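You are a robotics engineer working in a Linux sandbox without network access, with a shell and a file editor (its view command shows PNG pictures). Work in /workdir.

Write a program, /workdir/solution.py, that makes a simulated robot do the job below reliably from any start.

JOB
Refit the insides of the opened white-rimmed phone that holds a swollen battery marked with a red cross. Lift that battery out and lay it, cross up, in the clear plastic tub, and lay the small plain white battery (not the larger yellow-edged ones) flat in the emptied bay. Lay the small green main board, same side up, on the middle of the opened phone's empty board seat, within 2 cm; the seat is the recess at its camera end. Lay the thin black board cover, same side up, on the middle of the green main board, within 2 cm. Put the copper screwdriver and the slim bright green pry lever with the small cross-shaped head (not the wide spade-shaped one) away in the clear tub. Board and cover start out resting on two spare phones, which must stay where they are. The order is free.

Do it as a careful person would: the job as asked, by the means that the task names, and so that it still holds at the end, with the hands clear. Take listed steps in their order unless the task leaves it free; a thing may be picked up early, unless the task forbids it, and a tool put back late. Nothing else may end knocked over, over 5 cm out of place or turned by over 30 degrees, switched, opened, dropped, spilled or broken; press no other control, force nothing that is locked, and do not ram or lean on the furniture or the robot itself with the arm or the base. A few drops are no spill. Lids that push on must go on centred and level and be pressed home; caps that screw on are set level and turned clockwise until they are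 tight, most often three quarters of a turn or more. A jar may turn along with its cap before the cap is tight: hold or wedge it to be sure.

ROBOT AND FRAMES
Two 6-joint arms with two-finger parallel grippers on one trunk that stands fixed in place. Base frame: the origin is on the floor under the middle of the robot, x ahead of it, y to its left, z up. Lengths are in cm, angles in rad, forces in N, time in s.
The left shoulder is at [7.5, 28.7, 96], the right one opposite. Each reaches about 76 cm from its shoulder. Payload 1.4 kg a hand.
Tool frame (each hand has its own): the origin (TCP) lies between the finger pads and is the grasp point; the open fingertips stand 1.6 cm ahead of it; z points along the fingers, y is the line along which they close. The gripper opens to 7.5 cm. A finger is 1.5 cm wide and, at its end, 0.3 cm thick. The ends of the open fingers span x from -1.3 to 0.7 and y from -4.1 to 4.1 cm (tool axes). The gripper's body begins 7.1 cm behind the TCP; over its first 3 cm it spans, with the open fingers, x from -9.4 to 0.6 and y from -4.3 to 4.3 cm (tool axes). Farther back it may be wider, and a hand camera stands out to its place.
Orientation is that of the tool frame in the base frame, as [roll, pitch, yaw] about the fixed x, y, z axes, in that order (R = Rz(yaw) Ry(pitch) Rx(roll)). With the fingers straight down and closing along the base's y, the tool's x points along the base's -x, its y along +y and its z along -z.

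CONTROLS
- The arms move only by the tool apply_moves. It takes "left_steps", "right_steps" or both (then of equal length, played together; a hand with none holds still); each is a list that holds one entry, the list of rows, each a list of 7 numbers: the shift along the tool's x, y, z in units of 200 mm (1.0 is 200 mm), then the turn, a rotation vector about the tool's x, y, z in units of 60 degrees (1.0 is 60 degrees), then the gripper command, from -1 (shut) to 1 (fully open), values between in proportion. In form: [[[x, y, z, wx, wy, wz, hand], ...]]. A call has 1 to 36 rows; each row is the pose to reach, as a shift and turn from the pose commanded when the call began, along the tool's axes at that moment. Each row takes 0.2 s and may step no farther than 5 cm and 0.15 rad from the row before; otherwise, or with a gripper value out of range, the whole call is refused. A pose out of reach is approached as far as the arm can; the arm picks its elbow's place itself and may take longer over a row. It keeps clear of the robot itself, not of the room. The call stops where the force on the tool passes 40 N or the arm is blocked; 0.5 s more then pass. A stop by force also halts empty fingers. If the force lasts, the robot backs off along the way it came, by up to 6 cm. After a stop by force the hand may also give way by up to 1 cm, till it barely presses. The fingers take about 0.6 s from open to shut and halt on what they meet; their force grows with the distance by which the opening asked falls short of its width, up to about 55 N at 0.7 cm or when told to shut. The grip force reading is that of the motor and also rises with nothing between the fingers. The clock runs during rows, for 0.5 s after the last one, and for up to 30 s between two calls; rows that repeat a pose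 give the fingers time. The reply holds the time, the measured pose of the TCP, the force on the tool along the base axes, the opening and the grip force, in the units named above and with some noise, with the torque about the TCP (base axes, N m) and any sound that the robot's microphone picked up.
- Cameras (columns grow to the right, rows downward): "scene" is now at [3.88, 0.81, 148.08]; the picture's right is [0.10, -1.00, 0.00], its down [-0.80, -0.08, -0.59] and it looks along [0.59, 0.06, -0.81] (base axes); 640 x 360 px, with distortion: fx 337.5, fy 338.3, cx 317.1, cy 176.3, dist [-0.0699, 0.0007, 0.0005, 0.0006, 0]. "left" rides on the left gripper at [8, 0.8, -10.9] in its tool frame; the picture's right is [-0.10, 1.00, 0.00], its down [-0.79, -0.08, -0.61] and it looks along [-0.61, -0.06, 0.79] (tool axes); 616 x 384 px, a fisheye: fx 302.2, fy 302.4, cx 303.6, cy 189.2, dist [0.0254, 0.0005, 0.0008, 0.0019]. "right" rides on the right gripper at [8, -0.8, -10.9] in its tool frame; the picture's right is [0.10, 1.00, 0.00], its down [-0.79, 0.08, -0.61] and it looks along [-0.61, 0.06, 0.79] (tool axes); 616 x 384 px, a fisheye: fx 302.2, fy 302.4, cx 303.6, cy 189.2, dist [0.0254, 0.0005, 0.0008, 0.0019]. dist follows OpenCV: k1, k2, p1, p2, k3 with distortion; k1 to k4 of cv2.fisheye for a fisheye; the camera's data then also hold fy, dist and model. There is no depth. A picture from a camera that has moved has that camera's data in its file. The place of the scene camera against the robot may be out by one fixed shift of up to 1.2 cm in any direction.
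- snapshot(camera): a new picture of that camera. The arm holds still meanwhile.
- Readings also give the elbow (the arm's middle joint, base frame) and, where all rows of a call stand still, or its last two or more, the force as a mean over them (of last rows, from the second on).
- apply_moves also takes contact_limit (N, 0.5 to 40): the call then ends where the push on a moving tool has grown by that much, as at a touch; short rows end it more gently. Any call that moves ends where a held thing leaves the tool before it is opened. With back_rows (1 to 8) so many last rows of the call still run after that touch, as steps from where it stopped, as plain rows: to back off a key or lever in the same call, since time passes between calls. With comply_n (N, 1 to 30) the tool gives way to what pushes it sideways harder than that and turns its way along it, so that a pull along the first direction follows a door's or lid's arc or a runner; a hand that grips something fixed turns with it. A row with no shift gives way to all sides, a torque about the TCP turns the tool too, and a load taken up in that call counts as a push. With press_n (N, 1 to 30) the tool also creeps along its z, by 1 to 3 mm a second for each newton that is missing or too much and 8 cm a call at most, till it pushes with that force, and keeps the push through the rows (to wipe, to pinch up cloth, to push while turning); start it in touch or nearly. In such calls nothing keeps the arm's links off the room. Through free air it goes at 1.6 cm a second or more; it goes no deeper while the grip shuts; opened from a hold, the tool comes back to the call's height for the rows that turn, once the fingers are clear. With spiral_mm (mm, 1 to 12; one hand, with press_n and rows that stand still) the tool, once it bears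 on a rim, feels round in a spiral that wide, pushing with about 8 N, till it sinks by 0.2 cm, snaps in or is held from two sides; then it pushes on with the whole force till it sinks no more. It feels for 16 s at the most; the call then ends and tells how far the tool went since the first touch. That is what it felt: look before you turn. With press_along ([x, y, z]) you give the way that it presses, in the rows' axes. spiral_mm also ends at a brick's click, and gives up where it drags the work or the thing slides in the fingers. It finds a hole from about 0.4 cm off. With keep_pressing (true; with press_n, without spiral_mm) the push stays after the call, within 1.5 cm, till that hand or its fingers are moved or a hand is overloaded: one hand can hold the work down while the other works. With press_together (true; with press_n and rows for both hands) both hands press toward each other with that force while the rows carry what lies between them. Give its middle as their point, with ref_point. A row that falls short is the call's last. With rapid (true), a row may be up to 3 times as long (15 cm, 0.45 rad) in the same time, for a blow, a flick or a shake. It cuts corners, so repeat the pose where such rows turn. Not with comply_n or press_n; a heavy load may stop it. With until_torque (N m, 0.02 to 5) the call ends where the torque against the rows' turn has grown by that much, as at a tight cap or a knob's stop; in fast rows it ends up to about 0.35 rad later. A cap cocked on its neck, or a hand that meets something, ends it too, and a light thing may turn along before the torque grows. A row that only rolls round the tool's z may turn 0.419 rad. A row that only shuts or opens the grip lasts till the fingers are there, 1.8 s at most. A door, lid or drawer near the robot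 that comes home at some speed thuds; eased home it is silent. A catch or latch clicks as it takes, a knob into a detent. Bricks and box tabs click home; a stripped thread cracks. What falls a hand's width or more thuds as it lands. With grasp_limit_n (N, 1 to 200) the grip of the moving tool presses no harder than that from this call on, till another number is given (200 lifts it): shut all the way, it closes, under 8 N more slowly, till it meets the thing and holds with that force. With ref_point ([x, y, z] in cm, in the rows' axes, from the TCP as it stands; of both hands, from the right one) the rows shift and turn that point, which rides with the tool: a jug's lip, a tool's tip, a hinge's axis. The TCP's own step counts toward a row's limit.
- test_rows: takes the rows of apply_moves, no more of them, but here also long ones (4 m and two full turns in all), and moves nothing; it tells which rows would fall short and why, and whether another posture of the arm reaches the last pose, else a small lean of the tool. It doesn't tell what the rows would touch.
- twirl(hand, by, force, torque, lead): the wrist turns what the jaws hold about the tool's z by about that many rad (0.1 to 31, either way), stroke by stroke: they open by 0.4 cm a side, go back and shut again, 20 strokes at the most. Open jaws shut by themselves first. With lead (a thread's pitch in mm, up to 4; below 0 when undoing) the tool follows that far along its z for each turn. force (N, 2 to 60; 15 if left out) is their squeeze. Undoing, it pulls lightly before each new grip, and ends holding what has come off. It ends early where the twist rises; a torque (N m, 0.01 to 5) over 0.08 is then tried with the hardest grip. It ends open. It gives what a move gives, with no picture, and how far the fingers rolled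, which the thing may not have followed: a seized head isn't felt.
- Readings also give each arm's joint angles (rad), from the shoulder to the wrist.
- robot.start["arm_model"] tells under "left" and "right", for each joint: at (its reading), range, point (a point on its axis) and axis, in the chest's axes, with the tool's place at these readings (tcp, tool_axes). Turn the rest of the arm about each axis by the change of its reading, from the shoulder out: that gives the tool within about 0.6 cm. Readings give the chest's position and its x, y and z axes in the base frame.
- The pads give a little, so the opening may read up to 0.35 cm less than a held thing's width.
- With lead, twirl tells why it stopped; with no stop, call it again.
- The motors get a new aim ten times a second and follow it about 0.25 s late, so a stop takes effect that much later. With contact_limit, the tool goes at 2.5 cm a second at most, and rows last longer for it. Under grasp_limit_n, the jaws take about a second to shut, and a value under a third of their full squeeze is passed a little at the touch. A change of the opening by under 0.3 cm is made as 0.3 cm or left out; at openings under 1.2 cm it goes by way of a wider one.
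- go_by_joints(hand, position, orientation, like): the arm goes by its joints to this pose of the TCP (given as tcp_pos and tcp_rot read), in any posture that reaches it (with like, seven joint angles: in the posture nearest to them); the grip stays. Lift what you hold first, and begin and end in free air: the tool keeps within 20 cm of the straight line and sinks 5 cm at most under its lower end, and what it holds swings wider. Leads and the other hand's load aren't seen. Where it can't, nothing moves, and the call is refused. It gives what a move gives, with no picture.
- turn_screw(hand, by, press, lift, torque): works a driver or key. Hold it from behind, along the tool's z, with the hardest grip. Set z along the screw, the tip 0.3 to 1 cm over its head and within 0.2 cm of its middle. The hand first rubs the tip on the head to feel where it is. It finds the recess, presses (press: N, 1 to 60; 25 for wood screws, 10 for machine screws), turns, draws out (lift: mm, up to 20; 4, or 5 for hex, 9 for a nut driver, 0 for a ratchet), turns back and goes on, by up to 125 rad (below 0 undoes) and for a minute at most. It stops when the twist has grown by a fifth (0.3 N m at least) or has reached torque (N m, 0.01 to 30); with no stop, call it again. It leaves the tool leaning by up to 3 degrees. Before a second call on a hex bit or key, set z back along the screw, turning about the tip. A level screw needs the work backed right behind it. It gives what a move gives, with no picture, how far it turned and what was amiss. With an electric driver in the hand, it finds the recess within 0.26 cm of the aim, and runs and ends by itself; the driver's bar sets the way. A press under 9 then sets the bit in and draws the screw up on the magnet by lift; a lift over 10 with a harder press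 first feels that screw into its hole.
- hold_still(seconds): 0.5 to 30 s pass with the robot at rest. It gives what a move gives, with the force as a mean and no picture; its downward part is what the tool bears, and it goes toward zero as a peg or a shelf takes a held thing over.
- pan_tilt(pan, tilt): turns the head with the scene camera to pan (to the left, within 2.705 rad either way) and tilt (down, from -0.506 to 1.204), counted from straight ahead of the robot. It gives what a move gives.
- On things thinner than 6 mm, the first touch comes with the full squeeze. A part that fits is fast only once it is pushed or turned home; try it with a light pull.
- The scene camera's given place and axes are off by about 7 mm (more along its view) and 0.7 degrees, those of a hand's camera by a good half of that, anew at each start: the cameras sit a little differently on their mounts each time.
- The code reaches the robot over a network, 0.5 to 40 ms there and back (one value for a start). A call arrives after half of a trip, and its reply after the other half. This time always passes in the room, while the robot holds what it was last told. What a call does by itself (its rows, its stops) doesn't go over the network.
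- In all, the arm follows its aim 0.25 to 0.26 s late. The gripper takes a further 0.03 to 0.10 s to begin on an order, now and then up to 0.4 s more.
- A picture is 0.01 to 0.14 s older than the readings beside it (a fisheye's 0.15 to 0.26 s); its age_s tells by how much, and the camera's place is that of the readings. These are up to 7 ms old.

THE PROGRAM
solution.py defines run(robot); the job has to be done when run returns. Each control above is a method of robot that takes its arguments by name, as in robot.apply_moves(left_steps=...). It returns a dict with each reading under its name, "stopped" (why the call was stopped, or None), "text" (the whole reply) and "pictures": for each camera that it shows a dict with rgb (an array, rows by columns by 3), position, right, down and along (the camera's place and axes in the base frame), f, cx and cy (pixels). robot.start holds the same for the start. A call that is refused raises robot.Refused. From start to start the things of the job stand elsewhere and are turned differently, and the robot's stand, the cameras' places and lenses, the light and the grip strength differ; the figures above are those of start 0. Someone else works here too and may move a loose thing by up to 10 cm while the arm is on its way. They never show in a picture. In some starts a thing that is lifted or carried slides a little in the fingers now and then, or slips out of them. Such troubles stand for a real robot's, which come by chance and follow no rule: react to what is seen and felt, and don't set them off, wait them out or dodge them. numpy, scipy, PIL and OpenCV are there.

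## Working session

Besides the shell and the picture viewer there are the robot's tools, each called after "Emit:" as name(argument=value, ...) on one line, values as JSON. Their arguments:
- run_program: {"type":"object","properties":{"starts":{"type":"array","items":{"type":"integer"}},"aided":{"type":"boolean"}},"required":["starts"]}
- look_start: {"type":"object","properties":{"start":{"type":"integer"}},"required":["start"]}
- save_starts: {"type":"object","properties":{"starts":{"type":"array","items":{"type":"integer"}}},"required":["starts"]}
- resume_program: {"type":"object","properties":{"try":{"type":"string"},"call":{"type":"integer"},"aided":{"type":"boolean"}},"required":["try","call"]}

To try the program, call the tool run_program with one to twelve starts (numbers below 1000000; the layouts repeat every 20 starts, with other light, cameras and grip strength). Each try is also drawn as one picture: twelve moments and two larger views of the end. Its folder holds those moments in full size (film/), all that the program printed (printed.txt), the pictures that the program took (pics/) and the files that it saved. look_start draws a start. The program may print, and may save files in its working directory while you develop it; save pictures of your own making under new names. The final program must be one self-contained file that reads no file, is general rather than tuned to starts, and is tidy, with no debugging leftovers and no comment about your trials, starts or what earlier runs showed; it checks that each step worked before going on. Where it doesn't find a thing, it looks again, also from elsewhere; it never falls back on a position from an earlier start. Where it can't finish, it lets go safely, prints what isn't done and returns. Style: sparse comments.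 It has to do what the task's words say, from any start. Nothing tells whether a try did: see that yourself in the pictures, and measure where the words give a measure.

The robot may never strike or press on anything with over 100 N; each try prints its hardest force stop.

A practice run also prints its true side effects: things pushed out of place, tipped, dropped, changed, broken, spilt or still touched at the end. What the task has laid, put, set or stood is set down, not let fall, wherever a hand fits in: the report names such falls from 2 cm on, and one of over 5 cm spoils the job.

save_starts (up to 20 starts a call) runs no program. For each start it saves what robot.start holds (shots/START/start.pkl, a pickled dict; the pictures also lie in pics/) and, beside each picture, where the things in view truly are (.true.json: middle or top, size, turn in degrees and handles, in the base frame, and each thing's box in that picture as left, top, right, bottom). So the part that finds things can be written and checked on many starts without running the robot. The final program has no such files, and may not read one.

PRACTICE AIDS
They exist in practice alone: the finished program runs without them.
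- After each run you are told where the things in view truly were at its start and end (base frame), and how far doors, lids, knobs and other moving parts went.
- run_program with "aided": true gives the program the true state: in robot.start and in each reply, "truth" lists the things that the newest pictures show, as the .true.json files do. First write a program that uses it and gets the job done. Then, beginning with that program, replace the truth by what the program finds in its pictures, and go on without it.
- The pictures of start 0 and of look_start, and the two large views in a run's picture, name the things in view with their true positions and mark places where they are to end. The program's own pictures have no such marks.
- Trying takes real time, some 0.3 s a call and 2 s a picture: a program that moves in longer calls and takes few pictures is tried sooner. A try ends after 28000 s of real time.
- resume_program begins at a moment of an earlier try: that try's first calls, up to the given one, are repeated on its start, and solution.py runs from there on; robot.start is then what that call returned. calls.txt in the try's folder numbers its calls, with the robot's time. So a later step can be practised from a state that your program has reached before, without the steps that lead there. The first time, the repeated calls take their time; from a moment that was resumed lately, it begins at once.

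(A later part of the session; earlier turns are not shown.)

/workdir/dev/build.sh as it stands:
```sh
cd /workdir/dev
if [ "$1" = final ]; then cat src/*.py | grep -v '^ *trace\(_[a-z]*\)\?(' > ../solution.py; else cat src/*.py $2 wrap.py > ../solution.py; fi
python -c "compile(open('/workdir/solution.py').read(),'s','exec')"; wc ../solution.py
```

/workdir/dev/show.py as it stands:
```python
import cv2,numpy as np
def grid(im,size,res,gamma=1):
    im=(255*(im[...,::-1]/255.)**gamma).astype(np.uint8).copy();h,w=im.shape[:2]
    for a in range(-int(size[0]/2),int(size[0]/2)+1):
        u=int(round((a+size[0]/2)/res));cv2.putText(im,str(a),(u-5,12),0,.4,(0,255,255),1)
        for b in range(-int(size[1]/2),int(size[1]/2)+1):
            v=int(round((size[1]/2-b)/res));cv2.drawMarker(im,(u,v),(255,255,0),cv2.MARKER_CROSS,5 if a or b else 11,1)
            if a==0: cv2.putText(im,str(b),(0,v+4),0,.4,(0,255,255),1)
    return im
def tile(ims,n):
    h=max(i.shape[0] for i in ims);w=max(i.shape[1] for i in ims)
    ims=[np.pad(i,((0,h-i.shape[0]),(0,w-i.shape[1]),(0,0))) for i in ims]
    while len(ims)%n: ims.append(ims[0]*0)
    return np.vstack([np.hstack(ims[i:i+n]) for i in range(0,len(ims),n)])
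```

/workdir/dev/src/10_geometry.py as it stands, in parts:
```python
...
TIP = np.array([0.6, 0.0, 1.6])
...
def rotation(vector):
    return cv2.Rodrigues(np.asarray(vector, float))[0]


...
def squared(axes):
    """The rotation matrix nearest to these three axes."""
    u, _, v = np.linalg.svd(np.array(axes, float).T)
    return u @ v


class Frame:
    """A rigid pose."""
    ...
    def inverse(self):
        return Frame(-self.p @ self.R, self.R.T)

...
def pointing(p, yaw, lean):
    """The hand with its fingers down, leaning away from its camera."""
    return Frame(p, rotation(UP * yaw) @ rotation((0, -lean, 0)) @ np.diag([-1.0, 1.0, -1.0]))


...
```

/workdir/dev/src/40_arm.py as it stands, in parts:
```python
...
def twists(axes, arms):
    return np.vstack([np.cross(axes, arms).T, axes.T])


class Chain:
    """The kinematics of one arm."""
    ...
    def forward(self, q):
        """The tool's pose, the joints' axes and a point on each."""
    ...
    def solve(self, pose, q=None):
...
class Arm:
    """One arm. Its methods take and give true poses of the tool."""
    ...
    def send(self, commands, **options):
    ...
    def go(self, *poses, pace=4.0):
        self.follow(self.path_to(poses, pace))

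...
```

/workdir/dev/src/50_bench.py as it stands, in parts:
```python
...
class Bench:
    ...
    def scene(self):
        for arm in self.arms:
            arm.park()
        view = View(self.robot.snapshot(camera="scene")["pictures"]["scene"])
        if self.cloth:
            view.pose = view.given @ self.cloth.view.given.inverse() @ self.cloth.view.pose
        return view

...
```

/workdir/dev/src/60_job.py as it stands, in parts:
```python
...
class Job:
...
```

```bash
cd /workdir/runs; for s in 1 2; do echo == $s; grep PROBE 009_start$s/out.txt | sed 's/.*PROBE \[[^]]*\] \[//; s/\].*//; s/  */ /g' | paste -sd'|' ; done; for s in 8 9 13; do echo == $s; grep PROBE 009_start$s/out.txt; done; grep -v ' view ' 009_start1/out.txt | head -50 | cut -c1-150;  grep -v ' view ' 009_start13/out.txt | tail -12 | cut -c1-150
```

```text
== 1
-5.71 -0.63 0.65|-5.36 -1.1 0.64|-5.28 -0.92 0.64|-5.07 -0.95 0.35|-4.94 -1.02 0.36|-5.01 -0.93 0.35|-4.8 -1.01 0.35|-4.77 -1.11 0.35|-4.67 -0.98 0.35|-4.55 -1. 0.34| 0.45 -1.02 0.33| 0.88 -1.1 0.35| 0.84 -1.01 0.33| 0.93 -1.13 0.35| 0.9 -1.02 0.32| 1.17 -1.11 0.35| 1.42 -1.04 0.6 | 1.5 -1.03 0.61| 1.3 -0.96 0.32| 1.59 -1.06 0.6 | 1.62 -0.98 0.6 | 1.87 -1.01 0.32| 2.07 -1.01 0.32| 2.06 -1.01 0.32| 2.08 -0.88 0.31| 2.12 -1.06 0.32| 2.43 -1.14 0.33| 2.38 -0.91 0.31| 2.56 -1. 0.32| 2.68 -1.14 0.31| 2.7 -1.12 0.31| 6.25 -1.11 0.25| 6.27 -0.95 0.27| 6.54 -0.94 0.25| 6.59 -1.03 0.25| 6.87 -1.12 0.25| 6.84 -1.03 0.24| 6.9 -1.02 0.26| 6.93 -0.96 0.24| 7.04 -0.9 0.6 | 7.23 -1.11 0.61
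== 2
-2.05 -2.61 0.36|-1.99 -2.58 0.36|-1.93 -2.62 0.35|-1.87 -2.68 0.36|-2.02 -2.73 0.35|-1.71 -2.86 0.37|-1.96 -2.99 0.37|-1.93 -2.93 0.35|-1.84 -3.13 0.62|-1.87 -3.2 0.64|-1.88 -3.13 0.64|-1.74 -3.41 0.73|-2.23 -3.81 0.73|-2.13 2.07 0.36|-1.71 2.63 0.35|-1.96 2.49 0.35|-1.96 2.73 0.34|-1.94 2.71 0.34|-1.94 2.9 0.67|-1.89 2.95 0.68|-1.95 2.92 0.68|-1.97 3.15 0.68|-1.97 3.19 0.67|-1.98 3.38 0.71|-1.94 3.48 0.71|-2.06 3.56 0.71
== 8
[55] PROBE -0.1 0 [-0.23  0.03  0.35] -0.04 [-0.06  0.17 -0.2 ] -0.82 [76.3, 77.2]
[86] PROBE -0.2 0 [-0.18 -0.07  0.62] 0.26 [-0.12 -0.05 -0.16] -0.32 [76.3, 77.2]
[114] PROBE -0.3 0 [-0.26 -0.    0.58] -0.44 [-0.29 -0.02 -0.01] -0.52 [76.3, 77.5]
[148] PROBE -0.4 0 [-0.38 -0.09  0.63] 0.27 [-0.27  0.04 -0.08] -1.41 [76.3, 77.5]
[177] PROBE -0.5 0 [-0.29  0.09  0.84] 0.65 [-0.26  0.11 -0.  ] -1.03 [76.3, 77.5]
[210] PROBE -0.15 0 [-0.14 -0.16  0.36] 0.14 [-0.08 -0.07 -0.11] -0.35 [76.3, 77.2]
[238] PROBE -0.25 0 [-0.34 -0.05  0.27] 0.21 [-0.24  0.03 -0.02] -0.78 [76.3, 77.5]
[271] PROBE -0.35 0 [-0.45 -0.05  0.76] 0.15 [-0.32  0.   -0.12] -0.29 [76.3, 77.5]
== 9
[49] PROBE 0.1 0 [ 0.29 -0.01  0.68] 0.39 [ 0.26  0.01 -0.14] -0.24 [76.3, 77.2]
[76] PROBE 0.2 0 [ 0.29 -0.13  0.44] -0.03 [ 0.1  -0.13 -0.1 ] -0.12 [76.3, 77.2]
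[107] PROBE 0.3 0 [ 0.21 -0.14  0.69] -0.13 [ 0.22 -0.17 -0.14] -0.29 [76.3, 77.2]
[147] PROBE 0.4 0 [0.24 0.02 0.59] -0.31 [ 0.19 -0.02 -0.11] -0.41 [76.3, 77.2]
[183] PROBE 0.5 0 [0.46 0.03 0.66] -0.11 [ 0.54 -0.03  0.19] -1.09 [76.4, 77.5]
[210] PROBE 0.7 0 [0.66 0.07 0.32] 0.11 [ 0.58 -0.07  0.22] -0.09 [76.4, 77.5]
[245] PROBE 0.9 0 [0.92 0.1  0.41] 0.52 [0.8  0.1  0.23] 0.03 [76.4, 77.5]
[274] PROBE 1.2 0 [ 1.16 -0.15  0.52] -0.0 [ 1.13 -0.15  0.21] -0.83 [76.4, 77.5]
== 13
[18] scale [ 0.   -2.37 -2.02 -2.25  1.29 -2.24] [1.2  1.5  0.53 1.42 3.15 0.48]
[18]   plan swollen battery right 0.51 lean -0.0 width 5.8 tub [0.  0.  1.7] 0.0
[20]     see swollen battery 1.5 score 0.67 seen 1.0 [40.84  4.54 76.32] yaw 0.4 tilt 0.0 true [39.4, 4.9, 76.8] [76.3, 77.2]
[25]     see swollen battery 1.5 score 0.65 seen 1.0 [40.83  4.48 76.33] yaw 0.29 tilt 0.0 true [39.4, 4.9, 76.8] [76.3, 77.2]
[25]    hover [ 0.02 -0.01  0.22 -0.07  0.13 -0.02]
[26]     lower [ 0.04  0.12 -1.22  0.05 -0.04  0.1 ] 1
[27]     lower [-0.09 -0.33 -0.68 -0.25  0.24 -0.19] 0
[28]     lower [-0.15 -0.23 -0.65 -0.37  0.35 -0.14] 1
[29]     lower [-0.21 -0.08 -0.61 -0.43  0.4  -0.02] 2
[30]     see swollen battery 1.5 score 0.62 seen 1.0 [40.83  4.47 76.32] yaw 0.09 tilt 0.0 true [39.3, 4.9, 76.8] [76.3, 77.2]
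[30]    touch [-0.03 -0.11 -0.45 -0.35  0.22 -0.32] tip [40.26  4.57 76.76]
[32]    gripped 0.0
[32] TROUBLE swollen battery the fingers missed the swollen battery
[36]     see swollen battery 1.5 score 0.52 seen 1.0 [40.81  4.5  76.23] yaw 0.96 tilt 0.0 true [39.3, 4.9, 76.8] [76.3, 77.2]
[36]   plan swollen battery right 0.51 lean -0.0 width 5.8 tub [0.  0.  1.7] 0.0
[38]     see swollen battery 1.5 score 0.66 seen 1.0 [40.78  4.52 76.32] yaw 0.86 tilt 0.0 true [39.3, 4.9, 76.8] [76.3, 77.2]
[41]     see swollen battery 1.5 score 0.66 seen 1.0 [40.75  4.46 76.38] yaw 0.62 tilt 0.0 true [39.3, 4.9, 76.8] [76.3, 77.2]
[41]    hover [-0.   -0.17  0.25 -0.4   0.07 -0.56]
[42]     lower [-0.02  0.09 -0.83  0.11  0.16 -0.09] 0
[43]     lower [-0.24 -0.23 -0.53 -0.41  0.31  0.07] 0
[44]     lower [-0.14 -0.09 -0.5  -0.11  0.09  0.02] 1
[45]     lower [-0.06 -0.15 -0.4  -0.24  0.32 -0.09] 2
[46]     see swollen battery 1.5 score 0.63 seen 1.0 [40.76  4.46 76.34] yaw 0.7 tilt 0.0 true [39.3, 4.9, 76.8] [76.3, 77.2]
[46]    touch [-0.08 -0.06 -0.4  -0.11  0.16  0.19] tip [40.23  4.52 76.74]
[48]    gripped 0.0
[48] TROUBLE swollen battery the fingers missed the swollen battery
[52]     see swollen battery 1.5 score 0.48 seen 1.0 [40.83  4.69 75.03] yaw 91.61 tilt 0.0 true [39.3, 4.7, 76.8] [76.3, 77.2]
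[52]   plan swollen battery right 0.52 lean -0.0 width 5.8 tub [0.  0.  1.7] 0.0
[54]     see swollen battery 1.5 score 0.67 seen 1.0 [40.77  4.37 76.34] yaw 0.65 tilt 0.0 true [39.3, 4.7, 76.8] [76.3, 77.2]
[54]   plan swollen battery right 0.51 lean -0.0 width 5.8 tub [0.  0.  1.7] 0.0
[56]     see swollen battery 1.5 score 0.53 seen 1.0 [40.8   4.33 76.24] yaw 1.54 tilt 0.0 true [39.3, 4.7, 76.8] [76.3, 77.2]
[60]     see swollen battery 1.5 score 0.62 seen 1.0 [40.78  4.3  76.29] yaw 1.51 tilt 0.0 true [39.3, 4.7, 76.8] [76.3, 77.2]
[60]    hover [-0.09  0.07  0.16  0.04  0.04  0.22]
[61]     lower [ 0.18 -0.06 -0.87  0.03  0.03 -0.29] 0
[62]     lower [-0.17 -0.13 -0.74 -0.55  0.3  -0.01] 0
[63]     lower [ 0.08 -0.16 -0.55 -0.14  0.03 -0.12] 0
[64]     lower [-0.08 -0.02 -0.45 -0.03  0.15 -0.01] 0
[65]     lower [-0.08 -0.03 -0.45 -0.14  0.03  0.11] 1
[66]     lower [ 0.07 -0.18 -0.42 -0.09  0.2  -0.18] 2
[67]     see swollen battery 1.5 score 0.62 seen 1.0 [40.77  4.31 76.29] yaw 1.07 tilt 0.0 true [39.3, 4.7, 76.8] [76.3, 77.2]
[67]    touch [-0.08  0.02 -0.43 -0.12  0.19 -0.27] tip [40.25  4.27 76.72]
[69]    gripped 5.71
[71]    lifted 5.71
[72]     see swollen battery held score 0.57 seen 0.87 [40.58  4.06 77.5 ] yaw 3.34 tilt 3.79 true [39.1, 4.4, 78.1] [77.6, 78.6]
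[74]     see swollen battery held score 0.58 seen 0.87 [ 48.72 -19.85  80.59] yaw 102.13 tilt 0.89 true [47.3, -19.0, 80.8] [80.2, 81.5]
[74]     see tub 1.5 score 0.44 seen 0.44 [ 48.71 -19.66  76.  ] yaw 102.56 tilt 0.0 true [47.3, -19.1, 78.0] [76.0, 80.0]
[76]     see swollen battery held score 0.59 seen 0.87 [ 49.02 -19.75  79.35] yaw 102.58 tilt 0.53 true [47.5, -19.0, 79.6] [78.9, 80.2]
[76]     see tub 1.5 score 0.38 seen 0.37 [ 48.84 -19.7   76.  ] yaw 102.48 tilt 0.0 true [47.3, -19.1, 78.0] [76.0, 80.0]
[76]    hover [ 0.08  0.17 -0.05  0.46  0.27 -0.1 ]
[77]     lower [ 0.08 -0.02 -1.33 -0.11 -0.1   0.03] 0
[28]    touch [ 0.04  0.03 -0.45  0.1  -0.05  0.01] tip [ 40.45 -11.24  76.66]
[30]    gripped 5.74
[32]    lifted 5.74
[33]     see swollen battery held score 0.56 seen 0.88 [ 41.02 -11.23  77.66] yaw 2.17 tilt 2.31 true [39.3, -10.1, 78.3] [77.8, 78.7]
[33]     see phone 1.5 score 0.63 seen 0.56 [ 42.98 -10.95  76.  ] yaw -0.09 tilt 0.0 true [41.0, -9.9, 76.4] [76.0, 76.7]
[35]     see swollen battery held score 0.52 seen 0.88 [ 41.25 -10.73  77.55] yaw -0.09 tilt 0.67 true [39.4, -9.7, 77.9] [77.4, 78.5]
[35]     see phone 1.5 score 0.69 seen 0.59 [ 42.97 -10.89  76.  ] yaw -0.02 tilt 0.0 true [41.0, -9.9, 76.4] [76.0, 76.7]
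[38] !! apply_moves stopped in row 1 (right hand): the held thing left the tool; the commanded pose is now the measured one {'stopped in row 1 (right 
[39]     lower [ 0.06  0.02  0.35  0.   -0.   -0.11] 0
[40]     lower [-0.04 -0.07  0.27 -0.05 -0.12  0.23] 1
[41]     lower [-0.06  0.06  0.28  0.12 -0.11 -0.11] 2
[45] cpu 15.42
```

```bash
cd /workdir/dev; cat > fr.py <<'E'
from lib import *
def series(run,side):
    L=pickle.load(open(f'/workdir/runs/{run}/log.pkl','rb'));s=L[0][2]
    ch=Chain(s['arm_model'][side],Frame(s["chest position"], squared(s["chest axes"])))
    q=ch.home;cmd=None;out=[];qc=q
    for i,(n,k,r) in enumerate(L):
        if side+'_tcp_pos' not in r: continue
        rd=Frame(r[side+'_tcp_pos'],Rotation.from_euler('xyz',r[side+'_tcp_rot']).as_matrix());q0=q;q=ch.solve(rd,q)
        if q is None:q=q0
        moved=False;rows=0
        if n=='go_by_joints' and k['hand']==side: cmd=Frame(k['position'],Rotation.from_euler('xyz',k['orientation']).as_matrix())
        if n=='apply_moves' and side+'_steps' in k:
            row=np.array(k[side+'_steps'][0][-1]);cmd=cmd@Frame(row[:3]*20,rotation(row[3:6]*np.pi/3));moved=True;rows=len(k[side+'_steps'][0])
            if r['stopped'] or 'out of reach' in r['text']: cmd=rd;moved=False
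        if cmd is None: continue
        qc0=qc;qc=ch.solve(cmd,q)
        if qc is None: qc=qc0;continue
        if moved:
            t,a,p=ch.forward(q);J=twists(a,t.p-p);J[:3]/=100
            tau=J.T@np.r_[r[side+'_contact_force'],r[side+'_moment']]
            out.append(dict(i=i,q0=q0,q=q,c0=qc0,c=qc,tau=tau,rows=rows,z=rd(TIP)[2],qr=np.array(r[side+'_joint angles'])[[0,1,3,4,5,6]],t=r['clock'],J=J))
    return out
if __name__=='__main__':
  for run,side in (('009_start1','left'),('009_start2','right'),('009_start8','right')):
    S=series(run,side);lag=np.array([s['q']-s['c'] for s in S]);tau=np.array([s['tau'] for s in S])
    for j in range(6):
        A=np.c_[lag[:,j],np.ones(len(S))];x=np.linalg.lstsq(A,tau[:,j],rcond=None)[0];print(run,j,x,'res',np.std(tau[:,j]-A@x).round(3),'sd',tau[:,j].std().round(3),'lag sd',(lag[:,j].std()*1e3).round(1))
  for s in series('009_start2','right')[60:100]:
    print(s['i'],s['rows'],'%.2f'%s['z'],*['| %5.1f %5.1f %5.1f %5.2f'%(1e3*(s['c']-s['c0'])[j],1e3*(s['q']-s['q0'])[j],1e3*(s['q']-s['c'])[j],s['tau'][j]) for j in range(4)])
E
python fr.py
```

```text
009_start1 0 [28.98  0.01] res 0.298 sd 0.305 lag sd 2.4
009_start1 1 [28.57 -0.14] res 1.128 sd 1.205 lag sd 14.9
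009_start1 2 [74.79  0.02] res 1.576 sd 1.759 lag sd 10.4
009_start1 3 [-3.1   0.17] res 1.369 sd 1.369 lag sd 9.2
009_start1 4 [ 4.87 -0.01] res 0.109 sd 0.111 lag sd 3.8
009_start1 5 [4.04 0.02] res 0.196 sd 0.197 lag sd 3.9
009_start2 0 [25.86 -0.02] res 0.301 sd 0.309 lag sd 2.8
009_start2 1 [26.67 -0.06] res 1.035 sd 1.101 lag sd 14.0
009_start2 2 [73.75 -0.36] res 1.46 sd 1.649 lag sd 10.4
009_start2 3 [7.53 0.19] res 1.263 sd 1.266 lag sd 12.1
009_start2 4 [ 1.49 -0.  ] res 0.111 sd 0.111 lag sd 3.9
009_start2 5 [ 7.96 -0.02] res 0.157 sd 0.161 lag sd 4.5
009_start8 0 [35.65 -0.02] res 0.289 sd 0.301 lag sd 2.4
009_start8 1 [-0.81 -0.08] res 1.254 sd 1.254 lag sd 15.6
009_start8 2 [43.53 -0.02] res 1.859 sd 1.929 lag sd 11.8
009_start8 3 [17.63 -0.17] res 1.779 sd 1.787 lag sd 9.9
009_start8 4 [-0.26  0.02] res 0.099 sd 0.099 lag sd 4.2
009_start8 5 [5.76 0.01] res 0.213 sd 0.214 lag sd 4.3
89 1 76.52 |  -0.3  -2.1   1.2  0.11 |   4.2   1.8 -17.0 -1.47 |  10.5  -1.5 -11.8 -1.48 |  -9.4  -0.4  15.4 -0.61
90 1 76.49 |   7.2   4.0  -2.0  0.32 |   3.0  -0.0 -20.0 -2.20 |   4.3   1.2 -14.9 -1.36 |  -9.8  -2.0  23.3 -0.12
92 1 77.09 |  -2.9  -1.3  -0.5  0.05 | -50.5  -4.9  25.7  1.52 | -29.5 -15.7  -1.2  1.11 |  50.3  35.5   8.4  0.22
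93 1 77.85 |   3.8  -0.8  -5.1 -0.32 | -12.8 -24.8  13.7 -1.05 |  16.2  10.3  -7.1 -3.33 | -12.6 -17.7   3.4 -2.69
94 1 77.57 |   1.5   0.8  -5.9  0.15 |  38.8   3.4 -21.7 -0.61 |  -5.1   7.3   5.3 -0.18 |  12.6   3.8  -5.5  0.16
95 1 77.11 |   0.8   2.6  -4.1  0.02 |   8.6  11.7 -18.6  0.15 | -11.1  -0.8  15.7  1.02 |   1.4   1.3  -5.6  0.93
96 1 77.61 |  -8.9  -4.9  -0.2  0.39 | -15.4  -0.9  -4.1  0.98 |  -7.5 -21.9   1.3  2.07 |   0.1   8.6   2.9  1.49
97 1 77.11 |   7.0   4.6  -2.6 -0.53 |  -8.7  -1.4   3.2 -1.18 |  23.8  25.9   3.3 -2.48 | -10.3 -13.8  -0.6 -1.78
98 1 77.03 |  -6.9  -1.2   3.2 -0.09 |  24.6   4.4 -16.9  0.07 | -10.7  -7.3   6.7  0.01 | -13.9 -10.2   3.2  0.01
99 1 76.62 |  -1.0  -3.8   0.4  0.01 |   5.2   6.9 -15.2 -1.05 |  11.2   6.7   2.3 -0.90 |  -2.2  -6.6  -1.2 -0.28
100 1 76.52 |   8.0   4.8  -2.8 -0.03 |   5.7   0.7 -20.2 -1.04 |  -2.3   1.6   6.2 -0.34 | -11.4  -6.4   3.8  0.26
101 1 76.48 |  -5.8  -2.8   0.2  0.23 |   6.7   2.2 -24.7 -0.38 |  -3.2  -2.1   7.2  1.32 |  -2.5   2.1   8.5  1.52
102 1 76.49 |   5.8   3.0  -2.6  0.05 |   5.2   0.8 -29.1 -0.58 |   6.5  -1.6  -0.8  1.35 |  -5.6   2.4  16.4  1.65
104 1 77.39 |  -8.7  -3.8   2.2 -0.10 | -62.3 -23.4   9.8 -0.28 |  -3.7   6.9   9.7 -2.68 |  40.3  22.8  -1.1 -2.47
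105 1 77.38 |   8.0   4.2  -1.5 -0.22 |  15.8  -2.0  -8.0  0.02 |  -7.4   1.8  19.0  0.56 |  -8.1  -9.3  -2.3  0.56
106 1 77.44 |  -8.0  -2.5   4.0  0.14 |  10.2   0.8 -17.4  0.52 |  -9.5  -3.6  24.9  1.09 |   8.1   2.6  -7.8  0.80
107 1 77.43 |   0.1  -0.6   3.3  0.94 |   7.8   5.7 -19.5  0.73 |  -3.5 -11.1  17.3  2.10 | -10.1  -3.0  -0.7  1.70
108 1 76.89 |   3.3  -1.9  -1.9  0.15 |   2.4   4.4 -17.5 -0.82 |  32.9  17.8   2.2 -1.41 |   2.6   1.2  -2.1 -0.91
109 1 76.80 |   4.7   3.6  -3.0  0.30 |   7.2   2.1 -22.5 -0.03 | -10.5  -0.1  12.6  1.22 | -21.4  -0.9  18.4  1.24
110 1 76.52 |  -4.8  -1.5   0.4  0.03 |   6.7  14.2 -15.0  0.97 |  -3.6 -15.2   1.0  2.77 | -16.9  -7.7  27.6  2.22
111 1 76.56 |   2.4   2.7   0.6 -0.29 | -11.8  -1.6  -4.8 -2.22 |  23.2   0.2 -22.0 -2.97 | -17.2  -1.7  43.1 -1.64
112 1 76.54 |  -5.6  -5.1   1.2 -0.06 |  -8.1 -14.2 -10.9 -2.42 |  13.7  26.4  -9.3 -2.26 | -14.1 -25.6  31.5 -0.82
114 1 77.61 |  -6.6  -3.6   4.2  0.54 | -30.1  -4.4  14.9  1.02 | -43.6 -35.9  -1.6  1.73 |  77.5  56.6  10.6  1.11
115 1 77.50 |  -0.2   0.0   4.5  0.60 |  -0.6  -4.3  11.2  0.18 |  17.0  10.4  -8.2  0.90 | -17.1 -18.1   9.5  0.77
116 1 77.27 |  -0.2  -1.9   2.9  0.25 |  28.0   2.6 -14.2  0.25 |   1.4   6.0  -3.5  0.87 |  -1.9  -7.7   3.7  0.72
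117 1 77.07 |   8.0   5.4   0.2 -0.06 |   7.0   3.4 -17.8  1.00 | -10.5   1.7   8.7  2.14 |  -0.9  -3.7   0.9  1.57
118 1 76.76 |  -7.6  -5.2   2.6 -0.03 |   6.9  13.5 -11.2  0.03 |  -1.5 -11.0  -0.8 -0.17 |  -5.6   3.5  10.0 -0.15
119 1 76.54 |   7.2   5.0   0.3 -0.16 |  -5.0  -5.6 -11.9 -0.57 |  19.6  18.7  -1.7  0.38 | -14.5 -23.2   1.3  0.68
120 1 76.56 |  -7.2  -4.3   3.3 -0.04 |   9.8  -0.2 -21.9 -0.43 | -14.2  -0.4  12.1 -0.02 |   8.0  -0.7  -7.4  0.19
121 1 76.53 |   3.8   1.7   1.1  0.12 |   8.5   6.5 -23.8 -0.70 |  -4.1 -10.4   5.8  0.27 |   3.7  10.8  -0.3  0.63
123 1 77.27 |   0.2   1.9   2.8 -0.28 | -56.8 -16.8  16.1 -0.83 |   0.1   0.6   6.3 -2.66 |  27.7  24.1  -3.9 -2.11
124 1 77.44 |  -3.1  -4.2   1.7 -0.09 |  -3.2  -5.4  13.8  0.31 |  -2.5   2.6  11.4 -0.57 |  -1.0  -0.6  -3.5 -0.76
125 1 77.30 |   8.0   5.6  -0.7 -0.42 |  30.3   2.9 -13.6 -1.21 |  -0.6  -1.5  10.4 -1.04 | -13.4 -14.7  -4.8 -0.33
126 1 77.04 |  -8.0  -6.1   1.2  0.11 |   5.6   0.7 -18.5 -0.35 |  12.0  13.5  11.8 -0.42 |   4.6   1.4  -8.0 -0.20
127 1 76.81 |   8.0   5.4  -1.4 -0.02 |   9.8   9.7 -18.6 -0.48 |  -8.7  -8.4  12.1 -0.37 | -15.9   2.3  10.2 -0.04
128 1 76.76 |  -8.0  -4.9   1.7 -0.07 |   4.0   1.1 -21.5 -1.89 |  11.4   0.0   0.7 -1.12 | -12.6  -1.1  21.7 -0.03
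129 1 76.50 |   8.0   6.1  -0.2  0.23 |   3.7   1.6 -23.6 -1.87 |  11.3   6.6  -3.9 -0.88 | -12.8 -14.4  20.1  0.22
130 1 76.48 |  -8.0  -6.7   1.1  0.44 |   6.7   1.2 -29.1 -0.63 |  -7.7  -0.1   3.6  1.54 |  -5.3  -0.3  25.1  1.90
131 1 76.43 |   8.0   5.4  -1.5 -0.11 |   6.1   1.8 -33.4 -1.50 |  -5.7  -2.0   7.4  0.60 |  -5.9   0.5  31.5  1.51
133 1 76.98 |  -8.2  -5.9   0.8  0.14 | -65.1  -8.5  23.2  0.94 |  -4.3  -6.5   5.2 -0.36 |  55.5  23.0  -1.0 -0.92
```

```bash
cd /workdir/runs; tail -32 006_start1/solution.py | cut -c1-200; ls ../dev
```

```text
        return r
    def snap(s,tag=''):
        r=s.robot.snapshot(camera=s.h);r['read']=s.r;r['tag']=tag;LOG.append(r);print('pic',len(LOG)-1)
def truth(r):
    t=r['truth'];return {x['name']:x for x in (t if isinstance(t,list) else t['things']) if 'centre' in x}

def run(robot):
    import sys;sys.stdout=open('out.txt','w',buffering=1)
    L,R=A(robot,'left'),A(robot,'right')
    L.move([22,42,100],down(.3));R.move([42,-8,86],down(0))
    D=[]
    def rec(tag):
        qc,_=fine(R.cp,R.cR);qr,_=fine(R.p,R.R);D.append((tag,R.r['clock'],qc,R.q.copy(),qr,R.cp.copy(),R.p.copy(),R.F.copy()))
    def fine(p,Rm):
        q=R.q.copy()
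        for _ in range(6):
            pp,RR,J,_=R.k.fk(q);q=q+np.linalg.pinv(J)@np.r_[p-pp,logR(Rm@RR.T)]
        return q,0
    def goq(q,tag,hold=0,step=3):
        p,Rm,_,_=R.k.fk(q);u,_,v=np.linalg.svd(Rm);R.move(p,u@v,hold=hold,step=step);rec(tag)
    rec('init');q=D[-1][2].copy()
    for i in range(4):goq(q,'still',hold=3)
    for j in (1,3,0,4,5,6):
        for d in [3]*10+[0]*2+[-3]*12+[0]*2+[30,0,-30,0,10,-10]:
            q[j]+=d*1e-3;goq(q,f'j{j}')
    rng=np.random.default_rng(0);q0=q.copy()
    for i in range(80):
        q=q0+(q-q0)*.9+rng.normal(size=7)*rng.choice([.003,.01,.025]);goq(q,'rand')
    pickle.dump(D,open('fr.pkl','wb'))
    try:
        r=robot.go_by_joints(hand='right',position=[22,-45,100],orientation=[float(x) for x in Rot.from_matrix(down(-.3)).as_euler('xyz')]);print(r['text'])
    except Exception as e: print('ERR',e)
ba0.py
ba1.py
build.sh
cam0.py
e1.py
ed.py
exp1.py
exp_base.py
fing.pkl
fing.py
fr.py
kin.py
lib.py
o0
o1
pics.py
show.py
src
t.py
t2.py
tab.py
v8.pkl
wrap.py
```

```bash
cd /workdir/dev; cat > exp2.py <<'E'

def _exp(self):
    b = self.bench; b.scene(); arm = b.arms[1]; rng = np.random.default_rng(1); D = []
    arm.go(pointing((44, -2, 86), 0, 0)); q0 = arm.command.copy()
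    def rec(tag, c): D.append((tag, c.copy(), arm.q.copy()))
    for rows in (1, 3, 8):
        for i in range(40):
            c0 = arm.command; c = q0 + (c0 - q0) * .6 + rng.normal(size=6) * Arm.SLACK * 1.6
            arm.send([c0 + (c - c0) * (k + 1) / rows for k in range(rows)]); rec('ramp%d' % rows, c)
    for amp, n, rep in ((2.0, 10, 1), (3.0, 20, 1), (2.0, 10, 2)):
        for i in range(25):
            c = q0 + rng.normal(size=6) * Arm.SLACK * 1.0
            arm.send([c + amp * Arm.SLACK * np.array([1, 1, -1, 1, 1, 1]) * (-1) ** k * (1 - .75 * k / n) for k in range(n) for _ in range(rep)] + [c]); rec('dither%g-%d-%d' % (amp, n, rep), c)
    for j in range(4):
        c = arm.command.copy()
        for d in [1] * 14 + [-1] * 20 + [1] * 14:
            c[j] += d * Arm.SLACK[j] / 4; arm.send([c.copy()]); rec('stair%d' % j, c)
    pickle.dump(D, open('fr.pkl', 'wb'))
Job.run = _exp
E
sh build.sh dev exp2.py
```

```text
 1417  8362 67321 ../solution.py
```

Emit:
run_program(starts=[1,2], aided=true)

```text
start 1: the program ran to its end; ended at 617 s after 391 calls; force stops 0; side effects: none; picture: runs/010_start1/film.png
truly, at the start (base frame, cm): screwdriver middle [35.6, -5.0, 76.5], turned -92.0 degrees; parts tub middle [47.3, -19.1, 78.0], turned -77.0 degrees; pry lever middle [33.0, -9.0, 76.2], turned 0.0 degrees; swollen battery middle [39.4, 4.9, 76.8], turned -90.0 degrees; parts tub top [47.3, -19.1, 76.4], turned -77.0 degrees; spare battery middle [32.3, -28.6, 76.2], turned 13.0 degrees; battery bay top [39.1, 4.9, 76.4], turned -90.0 degrees; main board middle [49.4, 15.1, 77.1], turned 63.0 degrees; board cover seat top [45.4, 5.0, 76.5], turned -90.0 degrees; board cover middle [36.0, 19.0, 77.1], turned -90.0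 degrees; swivel cap middle [29.7, -5.0, 77.0], turned to 0.0 degrees (shut 0.0, open 360.0); phone middle [36.0, 19.0, 76.5], turned 0.0 degrees; speaker module middle [34.7, 5.0, 76.6], turned -90.0 degrees; opened phone middle [41.0, 5.0, 76.4], turned -90.0 degrees; small phone frame middle [46.5, -19.5, 76.7], turned 11.0 degrees; small phone frame middle [48.0, -19.3, 77.4], turned 16.0 degrees
truly, at the end (base frame, cm): screwdriver middle [35.6, -5.0, 76.5], turned -92.0 degrees; parts tub middle [47.3, -19.1, 78.0], turned -77.0 degrees; pry lever middle [33.0, -9.0, 76.2], turned 0.0 degrees; swollen battery middle [39.4, 4.9, 76.8], turned -90.0 degrees; parts tub top [47.3, -19.1, 76.4], turned -77.0 degrees; spare battery middle [32.3, -28.6, 76.2], turned 13.0 degrees; battery bay top [39.1, 4.9, 76.4], turned -90.0 degrees; main board middle [49.4, 15.1, 77.1], turned 63.0 degrees; board cover seat top [45.4, 5.0, 76.5], turned -90.0 degrees; board cover middle [36.0, 19.0, 77.1], turned -90.0 degrees; opened phone middle [41.0, 5.0, 76.4], turned -90.0 degrees; speaker module middle [34.7, 5.0, 76.6], turned -90.0 degrees; swivel cap middle [29.7, -5.0, 77.0], turned to 0.0 degrees (shut 0.0, open 360.0); small phone frame middle [48.0, -19.3, 77.4], turned 16.0 degrees; small phone frame middle [46.5, -19.5, 76.7], turned 11.0 degrees; small phone middle [50.0, 18.0, 76.5], turned 0.0 degrees
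truly, parts that move: swivel cap turns from 0 (shut) to 360 (open) degrees: 0 at the start, 0 to 0 on the way, 0 at the end
Not done: swollen battery, screwdriver, pry lever, white battery, main board, board cover

start 2: the program ran to its end; ended at 628 s after 391 calls; force stops 0; side effects: none; picture: runs/010_start2/film.png
truly, at the start (base frame, cm): screwdriver middle [35.6, -10.0, 76.5], turned -92.0 degrees; parts tub middle [44.9, -26.0, 78.0], turned 102.0 degrees; pry lever middle [33.0, -14.0, 76.2], turned 0.0 degrees; swollen battery middle [39.3, -0.1, 76.8], turned -90.0 degrees; parts tub top [44.9, -26.0, 76.4], turned 102.0 degrees; spare battery middle [29.2, -36.1, 76.2], turned 60.0 degrees; battery bay top [39.1, -0.1, 76.4], turned -90.0 degrees; main board middle [50.4, 9.8, 77.1], turned 150.0 degrees; board cover seat top [45.4, 0.0, 76.5], turned -90.0 degrees; board cover middle [36.0, 14.0, 77.1], turned -90.0 degrees; speaker module middle [34.7, 0.0, 76.6], turned -90.0 degrees; small phone frame middle [44.2, -25.8, 77.4], turned -165.0 degrees; swivel cap middle [29.7, -10.0, 77.0], turned to 0.0 degrees (shut 0.0, open 360.0); phone middle [36.0, 14.0, 76.5], turned 0.0 degrees; small phone frame middle [45.7, -25.6, 76.7], turned -170.0 degrees; opened phone middle [41.0, 0.0, 76.4], turned -90.0 degrees
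truly, at the end (base frame, cm): screwdriver middle [35.6, -10.0, 76.5], turned -92.0 degrees; parts tub middle [44.9, -26.0, 78.0], turned 102.0 degrees; pry lever middle [33.0, -14.0, 76.2], turned 0.0 degrees; swollen battery middle [39.3, -0.1, 76.8], turned -90.0 degrees; parts tub top [44.9, -26.0, 76.4], turned 102.0 degrees; spare battery middle [29.2, -36.1, 76.2], turned 60.0 degrees; battery bay top [39.1, -0.1, 76.4], turned -90.0 degrees; main board middle [50.4, 9.8, 77.1], turned 150.0 degrees; board cover seat top [45.4, 0.0, 76.5], turned -90.0 degrees; board cover middle [36.0, 14.0, 77.1], turned -90.0 degrees; opened phone middle [41.0, 0.0, 76.4], turned -90.0 degrees; speaker module middle [34.7, 0.0, 76.6], turned -90.0 degrees; swivel cap middle [29.7, -10.0, 77.0], turned to 0.0 degrees (shut 0.0, open 360.0); small phone middle [50.0, 13.0, 76.5], turned 0.0 degrees; phone middle [36.0, 14.0, 76.5], turned 0.0 degrees; small phone frame middle [44.2, -25.8, 77.4], turned -165.0 degrees
truly, parts that move: swivel cap turns from 0 (shut) to 360 (open) degrees: 0 at the start, 0 to 0 on the way, 0 at the end
Not done: swollen battery, screwdriver, pry lever, white battery, main board, board cover
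```

```bash
cd /workdir/dev; cat > fr2.py <<'E'
import pickle,numpy as np
np.set_printoptions(precision=1,suppress=True,linewidth=220)
for s in (1,2):
    D=pickle.load(open(f'/workdir/runs/010_start{s}/fr.pkl','rb'));T=np.array([d[0] for d in D]);C=np.array([d[1] for d in D])*1e3;Q=np.array([d[2] for d in D])*1e3
    for tag in dict.fromkeys(T):
        I=np.nonzero(T==tag)[0][1:];lag=(Q-C)[I]
        if tag.startswith('ramp'):
            o=[]
            for j in range(6):
                best=min((np.std(np.clip(Q[I-1,j]-C[I,j],lo,hi)-lag[:,j])**2+np.mean(np.clip(Q[I-1,j]-C[I,j],lo,hi)-lag[:,j])**2,lo,hi) for lo in np.arange(-30,5,.5) for hi in np.arange(lo,30,.5))
                o.append('%5.1f..%4.1f r%.1f'%(best[1],best[2],best[0]**.5))
            print(s,tag,*o,sep=' | ')
        elif tag.startswith('dither'): print(s,tag,lag.mean(0),lag.std(0))
        else:
            j=int(tag[-1]);print(s,tag,np.round(Q[I,j]-Q[I-1,j]).astype(int),'others',(Q[I]-Q[I-1]).std(0))
E
python fr2.py
```

```text
1 | ramp1 |  -3.5.. 3.5 r1.5 | -14.0..14.0 r7.7 |   0.5..18.5 r18.7 | -27.5..12.5 r10.2 |  -5.0.. 4.5 r2.1 |  -3.5.. 4.5 r1.8
1 | ramp3 |  -2.0.. 2.5 r1.6 |  -7.5..22.0 r6.1 |  -3.0..-3.0 r15.9 |   1.5.. 5.5 r9.9 |  -4.5.. 4.0 r1.9 |  -5.5.. 6.0 r2.6
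1 | ramp8 |  -2.0.. 3.0 r1.4 |  -4.0..14.5 r6.0 |  -6.0..-1.0 r12.0 |   2.5.. 3.0 r8.1 |  -4.5.. 3.5 r2.1 |  -3.5.. 4.5 r2.2
1 dither2-10-1 [ -0.3   6.4 -12.3   7.7  -0.3  -0.2] [ 1.   6.1 18.2 10.7  0.9  2.3]
1 dither3-20-1 [ -0.3   8.  -11.5   8.2  -0.1  -0.9] [ 1.3  4.7 12.4  7.7  1.3  2.2]
1 dither2-10-2 [-0.3  3.1 -0.4  1.2  0.6 -0.4] [ 1.2  6.1 11.4  7.7  1.7  2.4]
1 stair0 [ 0  1  1  1  1  1  0  0  4  1  0  1  2  0  0 -1  0 -1 -1  0  0 -1 -1  0  0 -1 -1  0 -1 -3  0  0 -2  0  0  0  0  0  2  0  1  1 -1  1 -1  1  3] others [1.2 2.3 6.1 3.6 0.8 1.2]
1 stair1 [ -1  -5   2   0   0   3  -4   7  18  -2  -2   0  15  -3   3  -3   4  -6  -4  -1  -3   7 -15   4   1  -1  -4  -9   1  -3   1  -4   1   1  -7  12  -6  -1  -2  -2   7   6  -2   0  -3   1   2] others [ 0.8  5.6 16.1 11.4  1.   0.8]
1 stair2 [  2  -8  -2  26 -21   0   7  -6  -5   8  12   9  -2  -2 -16  -4  -6 -13   0  -2   8 -20   2   0 -10   0  28 -14  -1 -10   0   0 -15  34  -1  -3   2  12  14   7 -29  15   6 -20  -7  24  17] others [ 0.9  2.9 12.9  7.7  0.7  0.7]
1 stair3 [  1  -1  -5   6   1   0  -4   0  12  -4   0  -2  10   0   0   1  -3  -1 -11   3   4  -2   1   7 -10  -4   1  -1   0   0 -18   1   0   0   0   0  16   6  -3 -10   3   0   0   3   0   0  -4] others [0.7 2.7 8.2 5.5 0.7 0.6]
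2 | ramp1 |  -4.5.. 3.5 r1.7 | -11.5..13.0 r6.9 |  -4.0..16.5 r17.1 |  -9.0.. 5.0 r7.9 |  -4.0.. 5.0 r1.9 |  -5.5.. 3.0 r1.7
2 | ramp3 |  -3.5.. 2.0 r1.8 | -13.0..16.5 r7.3 |   1.5.. 1.5 r16.6 |  -2.0.. 1.5 r8.7 |  -4.0.. 5.0 r1.8 |  -5.0.. 4.0 r1.8
2 | ramp8 |  -2.0.. 3.5 r1.5 |  -6.0..19.5 r6.4 | -13.0..-5.0 r16.6 |   3.5..10.0 r8.0 |  -4.0.. 4.5 r2.0 |  -4.5.. 4.5 r2.0
2 dither2-10-1 [ -0.8   8.9 -14.3   8.5   0.3  -0.4] [ 1.8  8.3 19.  10.2  1.3  1.7]
2 dither3-20-1 [ -1.2   9.8 -10.3   6.3  -0.1  -1.5] [ 1.9  5.1 16.8  8.8  1.6  2.3]
2 dither2-10-2 [-1.6  7.2 -4.4  2.6  0.2 -2.2] [ 1.2  8.4 17.4  9.1  1.1  2.1]
2 stair0 [ 0  2  0  1  1  2 -1  0  3  1  1  0  0  0  0  0 -2  0  1 -1 -1 -1  0 -1  0 -1  0  0 -1  0 -3  0 -1  1 -1  0  1  0  2 -1  2 -1  0  1  2  0  0] others [1.1 2.3 6.3 3.2 0.7 1.2]
2 stair1 [ -1   2   2  -2   3  -1  -2   2   6   5   2   0   0  -2   6   4   0   1  -2  -5   1  -4 -14   1  -1  -2  -1  -4   1   1   1  -4  -4   3   3  -1  -6   9  -1 -14   0   5   6  -3   9   3   4] others [ 0.8  4.6 17.   9.6  0.9  0.9]
2 stair2 [ -1  -1  12   2 -19   1  28  -9   0   0   3  15  -8  -4  -6 -23   0  46 -22 -26  -9  37 -12 -17   0  -1  -4 -14  -9   8 -14   0 -27   2   2  56  -4   2  18   0 -32  10  -1  30   0 -25  14] others [ 0.9  4.9 17.9  9.4  0.9  0.8]
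2 stair3 [ -4  -3   3   5   0   0  -6   6   3   1  -4   3  14  -4   1 -11   0   0  -1  -2   1   2   7   0 -11  -2   0   5   0   2   4   0   7  -8   2  -7   0 -12  -3   0  25  -5 -11   3   0   0  -9] others [ 1.   3.  12.7  6.4  0.8  0.8]
```

```bash
cd /workdir/dev; cat > fr3.py <<'E'
from fr import *
np.set_printoptions(precision=3)
for run in ('008_start21','009_start8'):
    L=pickle.load(open(f'/workdir/runs/{run}/log.pkl','rb'));last=L[0][2];o=[];m=[]
    for n,k,r in L[1:]:
        if n=='apply_moves' and 'right_steps' in k and np.abs(np.array(k['right_steps'][0])[:,:6]).max()<1e-9: o.append(np.array(r['right_tcp_pos'])-last['right_tcp_pos'])
        if n=='snapshot' and k['camera']=='right':
            rd=Frame(last['right_tcp_pos'],Rotation.from_euler('xyz',last['right_tcp_rot']).as_matrix());m.append(rd.inverse()(r['pictures']['right']['position']))
        if 'right_tcp_pos' in r:last=r
    print('still calls',len(o),np.std(o,0),np.abs(o).max(0),'snap',np.std(m,0))
for run in('010_start1','010_start2'):
    S=series(run,'right');E=np.array([s['J']@(s['q']-s['c']) for s in S])*[100,100,100,57,57,57]
    e=E[-192:-144];e=e-e.mean(0);print(S[-1]['q'],'sd',e.std(0),[np.round((e[k:]*e[:-k]).mean(0)/e.var(0),1)[:3] for k in (1,2,3,5)])
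    print((E[-192:-144,:3].T*100).round().astype(int))
    print('dither',E[122:146].std(0),E[147:170].std(0),'ramps',E[2:40].std(0),E[42:80].std(0),E[82:120].std(0))
E
python fr3.py
```

```text
still calls 16 [0.096 0.045 0.105] [0.32 0.14 0.3 ] snap [0.029 0.04  0.017]
still calls 24 [0.055 0.054 0.058] [0.21 0.16 0.21] snap [0.017 0.02  0.022]
[0.597 1.181 0.619 1.434 1.57  0.586] sd [0.105 0.112 0.115 0.093 0.125 0.153] [array([0.9, 0.9, 0.8]), array([0.8, 0.9, 0.5]), array([0.7, 0.8, 0.3]), array([0.5, 0.7, 0.1])]
[[  3   5   3   9   8   8   8  11  13   6   2   5  -2   1  -3 -13 -16 -19 -11 -12 -15 -18 -11 -16 -16 -17 -18 -18 -21 -22 -14 -17 -20 -16 -24 -15 -11   3   9   0   2  -5 -11  -5  -5   1  -1  -3]
 [-12 -16 -18 -18 -19 -16 -17 -20 -24 -14 -14 -18 -25 -19 -16 -17 -15 -12  -6  -8  -4   0  -1  -1   3   6   8  10  14  10   5   9  13   8   1   0  -3   6   5  -1  -5 -10 -11 -17 -18 -24 -23 -17]
 [-42 -43 -42 -34 -36 -37 -37 -37 -37 -33 -42 -42 -53 -53 -53 -59 -60 -59 -50 -38 -38 -38 -36 -33 -33 -34 -33 -32 -32 -32 -33 -31 -31 -39 -49 -26 -25   9  -8 -28 -29 -39 -41 -39 -38 -38 -36 -34]]
dither [0.092 0.061 0.279 0.16  0.249 0.131] [0.098 0.083 0.241 0.198 0.296 0.129] ramps [0.127 0.155 0.487 0.383 0.538 0.257] [0.136 0.13  0.461 0.366 0.508 0.277] [0.13  0.12  0.439 0.348 0.457 0.292]
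[0.597 1.182 0.632 1.428 1.57  0.588] sd [0.113 0.136 0.226 0.233 0.323 0.157] [array([0.7, 0.9, 0.7]), array([0.3, 0.8, 0.5]), array([0.3, 0.7, 0.4]), array([0.5, 0.6, 0.3])]
[[-11  -9  17  21  23  12  -4  20  25  10   9  12  14  16  14  10   8  10  25  20  23  12  17  14  26  16  10   8   2   7   5  11   8 -16 -21 -10  -8  -7   0 -10  -4   5   8  10   1  -1   1  11]
 [-23 -26  -4 -10 -12 -19 -20 -15 -17 -19 -16 -15 -19 -23 -19 -13 -12 -15  -1   6   8   1   5   9  17  13  12  16  18  17  21  18  21   6   3  -2  -6  -7  -4  -3 -10   4  -6 -11 -18 -15 -18 -18]
 [-30 -29  20  22  40  15   1  28  33   0  10   9  10  12  12   0  -5  13  36  35  35  40  39  39  32  17  15  15   6  27  27  26  25 -23 -25 -24 -24 -23 -24 -21 -24   2  -7  -9 -25 -15 -15 -26]]
dither [0.138 0.089 0.322 0.256 0.361 0.147] [0.151 0.122 0.391 0.3   0.438 0.145] ramps [0.169 0.139 0.383 0.33  0.421 0.311] [0.143 0.144 0.404 0.367 0.496 0.276] [0.149 0.119 0.364 0.353 0.419 0.3  ]
```

```bash
cd /workdir/dev; cat > fr4.py <<'E'
from fr import *
for run in ('008_start21','009_start8','009_start9'):
    L=pickle.load(open(f'/workdir/runs/{run}/log.pkl','rb'));last=L[0][2];o=[];pn=''
    for n,k,r in L[1:]:
        if n=='apply_moves' and 'right_steps' in k and np.abs(np.array(k['right_steps'][0])[:,:6]).max()<1e-9: o.append('%s %.1f>%.1f %s'%(pn[0],last['right_finger_gap'],r['right_finger_gap'],((np.array(r['right_tcp_pos'])-last['right_tcp_pos'])*100).round().astype(int)))
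        if 'right_tcp_pos' in r:last=r
        pn=n
    print(*o,sep=' | ')
D=pickle.load(open('/workdir/runs/006_start1/fr.pkl','rb'))
for D in (D,pickle.load(open('/workdir/runs/006_start6/fr.pkl','rb'))):
  print([tuple(((b[6]-a[6])*100).round().astype(int).tolist()) for a,b in zip(D,D[1:]) if np.abs(a[5]-b[5]).max()<1e-6])
E
python fr4.py
```

```text
s 6.7>5.7 [ 2 -3  1] | a 5.7>5.7 [0 0 0] | s 5.7>6.6 [ 20   8 -30] | a 6.6>7.5 [2 3 2] | s 2.7>0.7 [ 7  5 -1] | a 0.7>0.7 [0 0 0] | s 0.7>1.6 [4 0 2] | a 1.6>7.5 [20  3 23] | s 2.6>0.6 [13  2  2] | a 0.6>0.6 [0 0 0] | s 0.6>1.5 [  5   4 -15] | a 1.5>7.5 [-2  8  5] | s 7.2>5.7 [32 11  0] | a 5.7>5.7 [0 0 0] | s 5.7>6.2 [-3 14 -1] | a 6.2>7.5 [  1   7 -10]
s 6.7>5.7 [ 8 -2  1] | a 5.7>5.7 [1 0 0] | s 5.7>7.0 [21  6 15] | s 6.6>5.7 [ 1  5 -3] | a 5.7>5.7 [0 0 0] | s 5.7>7.0 [-3 -3 -5] | s 6.6>5.7 [ 5 -2 -6] | a 5.7>5.7 [0 0 0] | s 5.7>7.0 [-9 -5 -3] | s 6.6>5.7 [ -3 -15  -1] | a 5.7>5.7 [0 0 0] | s 5.7>7.0 [2 5 4] | s 6.6>5.7 [-1 -6 -1] | a 5.7>5.7 [0 1 0] | s 5.7>7.0 [ 3 -4 -4] | s 6.6>5.7 [-4 16 -3] | a 5.7>5.7 [0 0 0] | s 5.7>7.0 [0 4 4] | s 6.6>5.7 [3 0 0] | a 5.7>5.7 [0 1 0] | s 5.7>7.0 [ 7 -2 21] | s 6.6>5.7 [ 0 -2  2] | a 5.7>5.7 [0 0 0] | s 5.7>7.0 [-5 -3  3]

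[(1, -1, 0), (1, 0, 0), (1, 0, 0), (1, 0, 0), (-1, -1, 0), (0, 0, -1), (0, 0, 0), (-1, 0, 0), (3, -3, -2), (0, 2, 1), (-1, 0, -1), (0, -1, 1), (-1, -1, -1), (0, 0, 0), (-5, 4, -6), (0, -1, 0), (-1, 0, 0), (0, 0, 0), (1, 0, 0), (0, 0, 0), (1, 1, 1), (0, -1, 1), (0, 0, 1), (1, 0, 0), (0, -1, -1), (0, 0, 0), (0, 1, 1), (10, -7, -8), (0, 0, 0), (0, 0, 1), (0, 1, 1), (1, 0, 0), (-1, 1, 0), (0, -1, -1), (0, 0, 0), (0, 0, 1), (2, 0, 0), (0, 0, 1), (-2, 2, -1), (0, -2, -2)]
[(1, 0, 0), (0, 1, 0), (1, 0, 0), (0, 1, 0), (-1, -1, -1), (0, 0, 0), (-1, 1, 1), (0, 0, 0), (1, -2, 1), (0, 2, 2), (0, 0, 1), (0, 0, 0), (12, 6, 4), (-1, 0, 0), (-5, 0, 1), (-1, 5, -2), (0, 0, 0), (0, 0, 1), (0, 1, 2), (0, 0, 0), (-1, 2, 1), (0, -1, 0), (2, 0, 0), (0, 0, 0), (0, 0, 0), (0, 0, 0), (1, 0, 1), (0, 0, -1), (1, 0, 0), (0, 0, 0), (1, 1, 1), (0, 0, 0), (0, 1, 0), (-2, 5, 2), (0, 0, 0), (0, 0, 0), (0, 0, -1), (-1, 0, 0), (0, 1, -2), (-1, 2, 0)]
```

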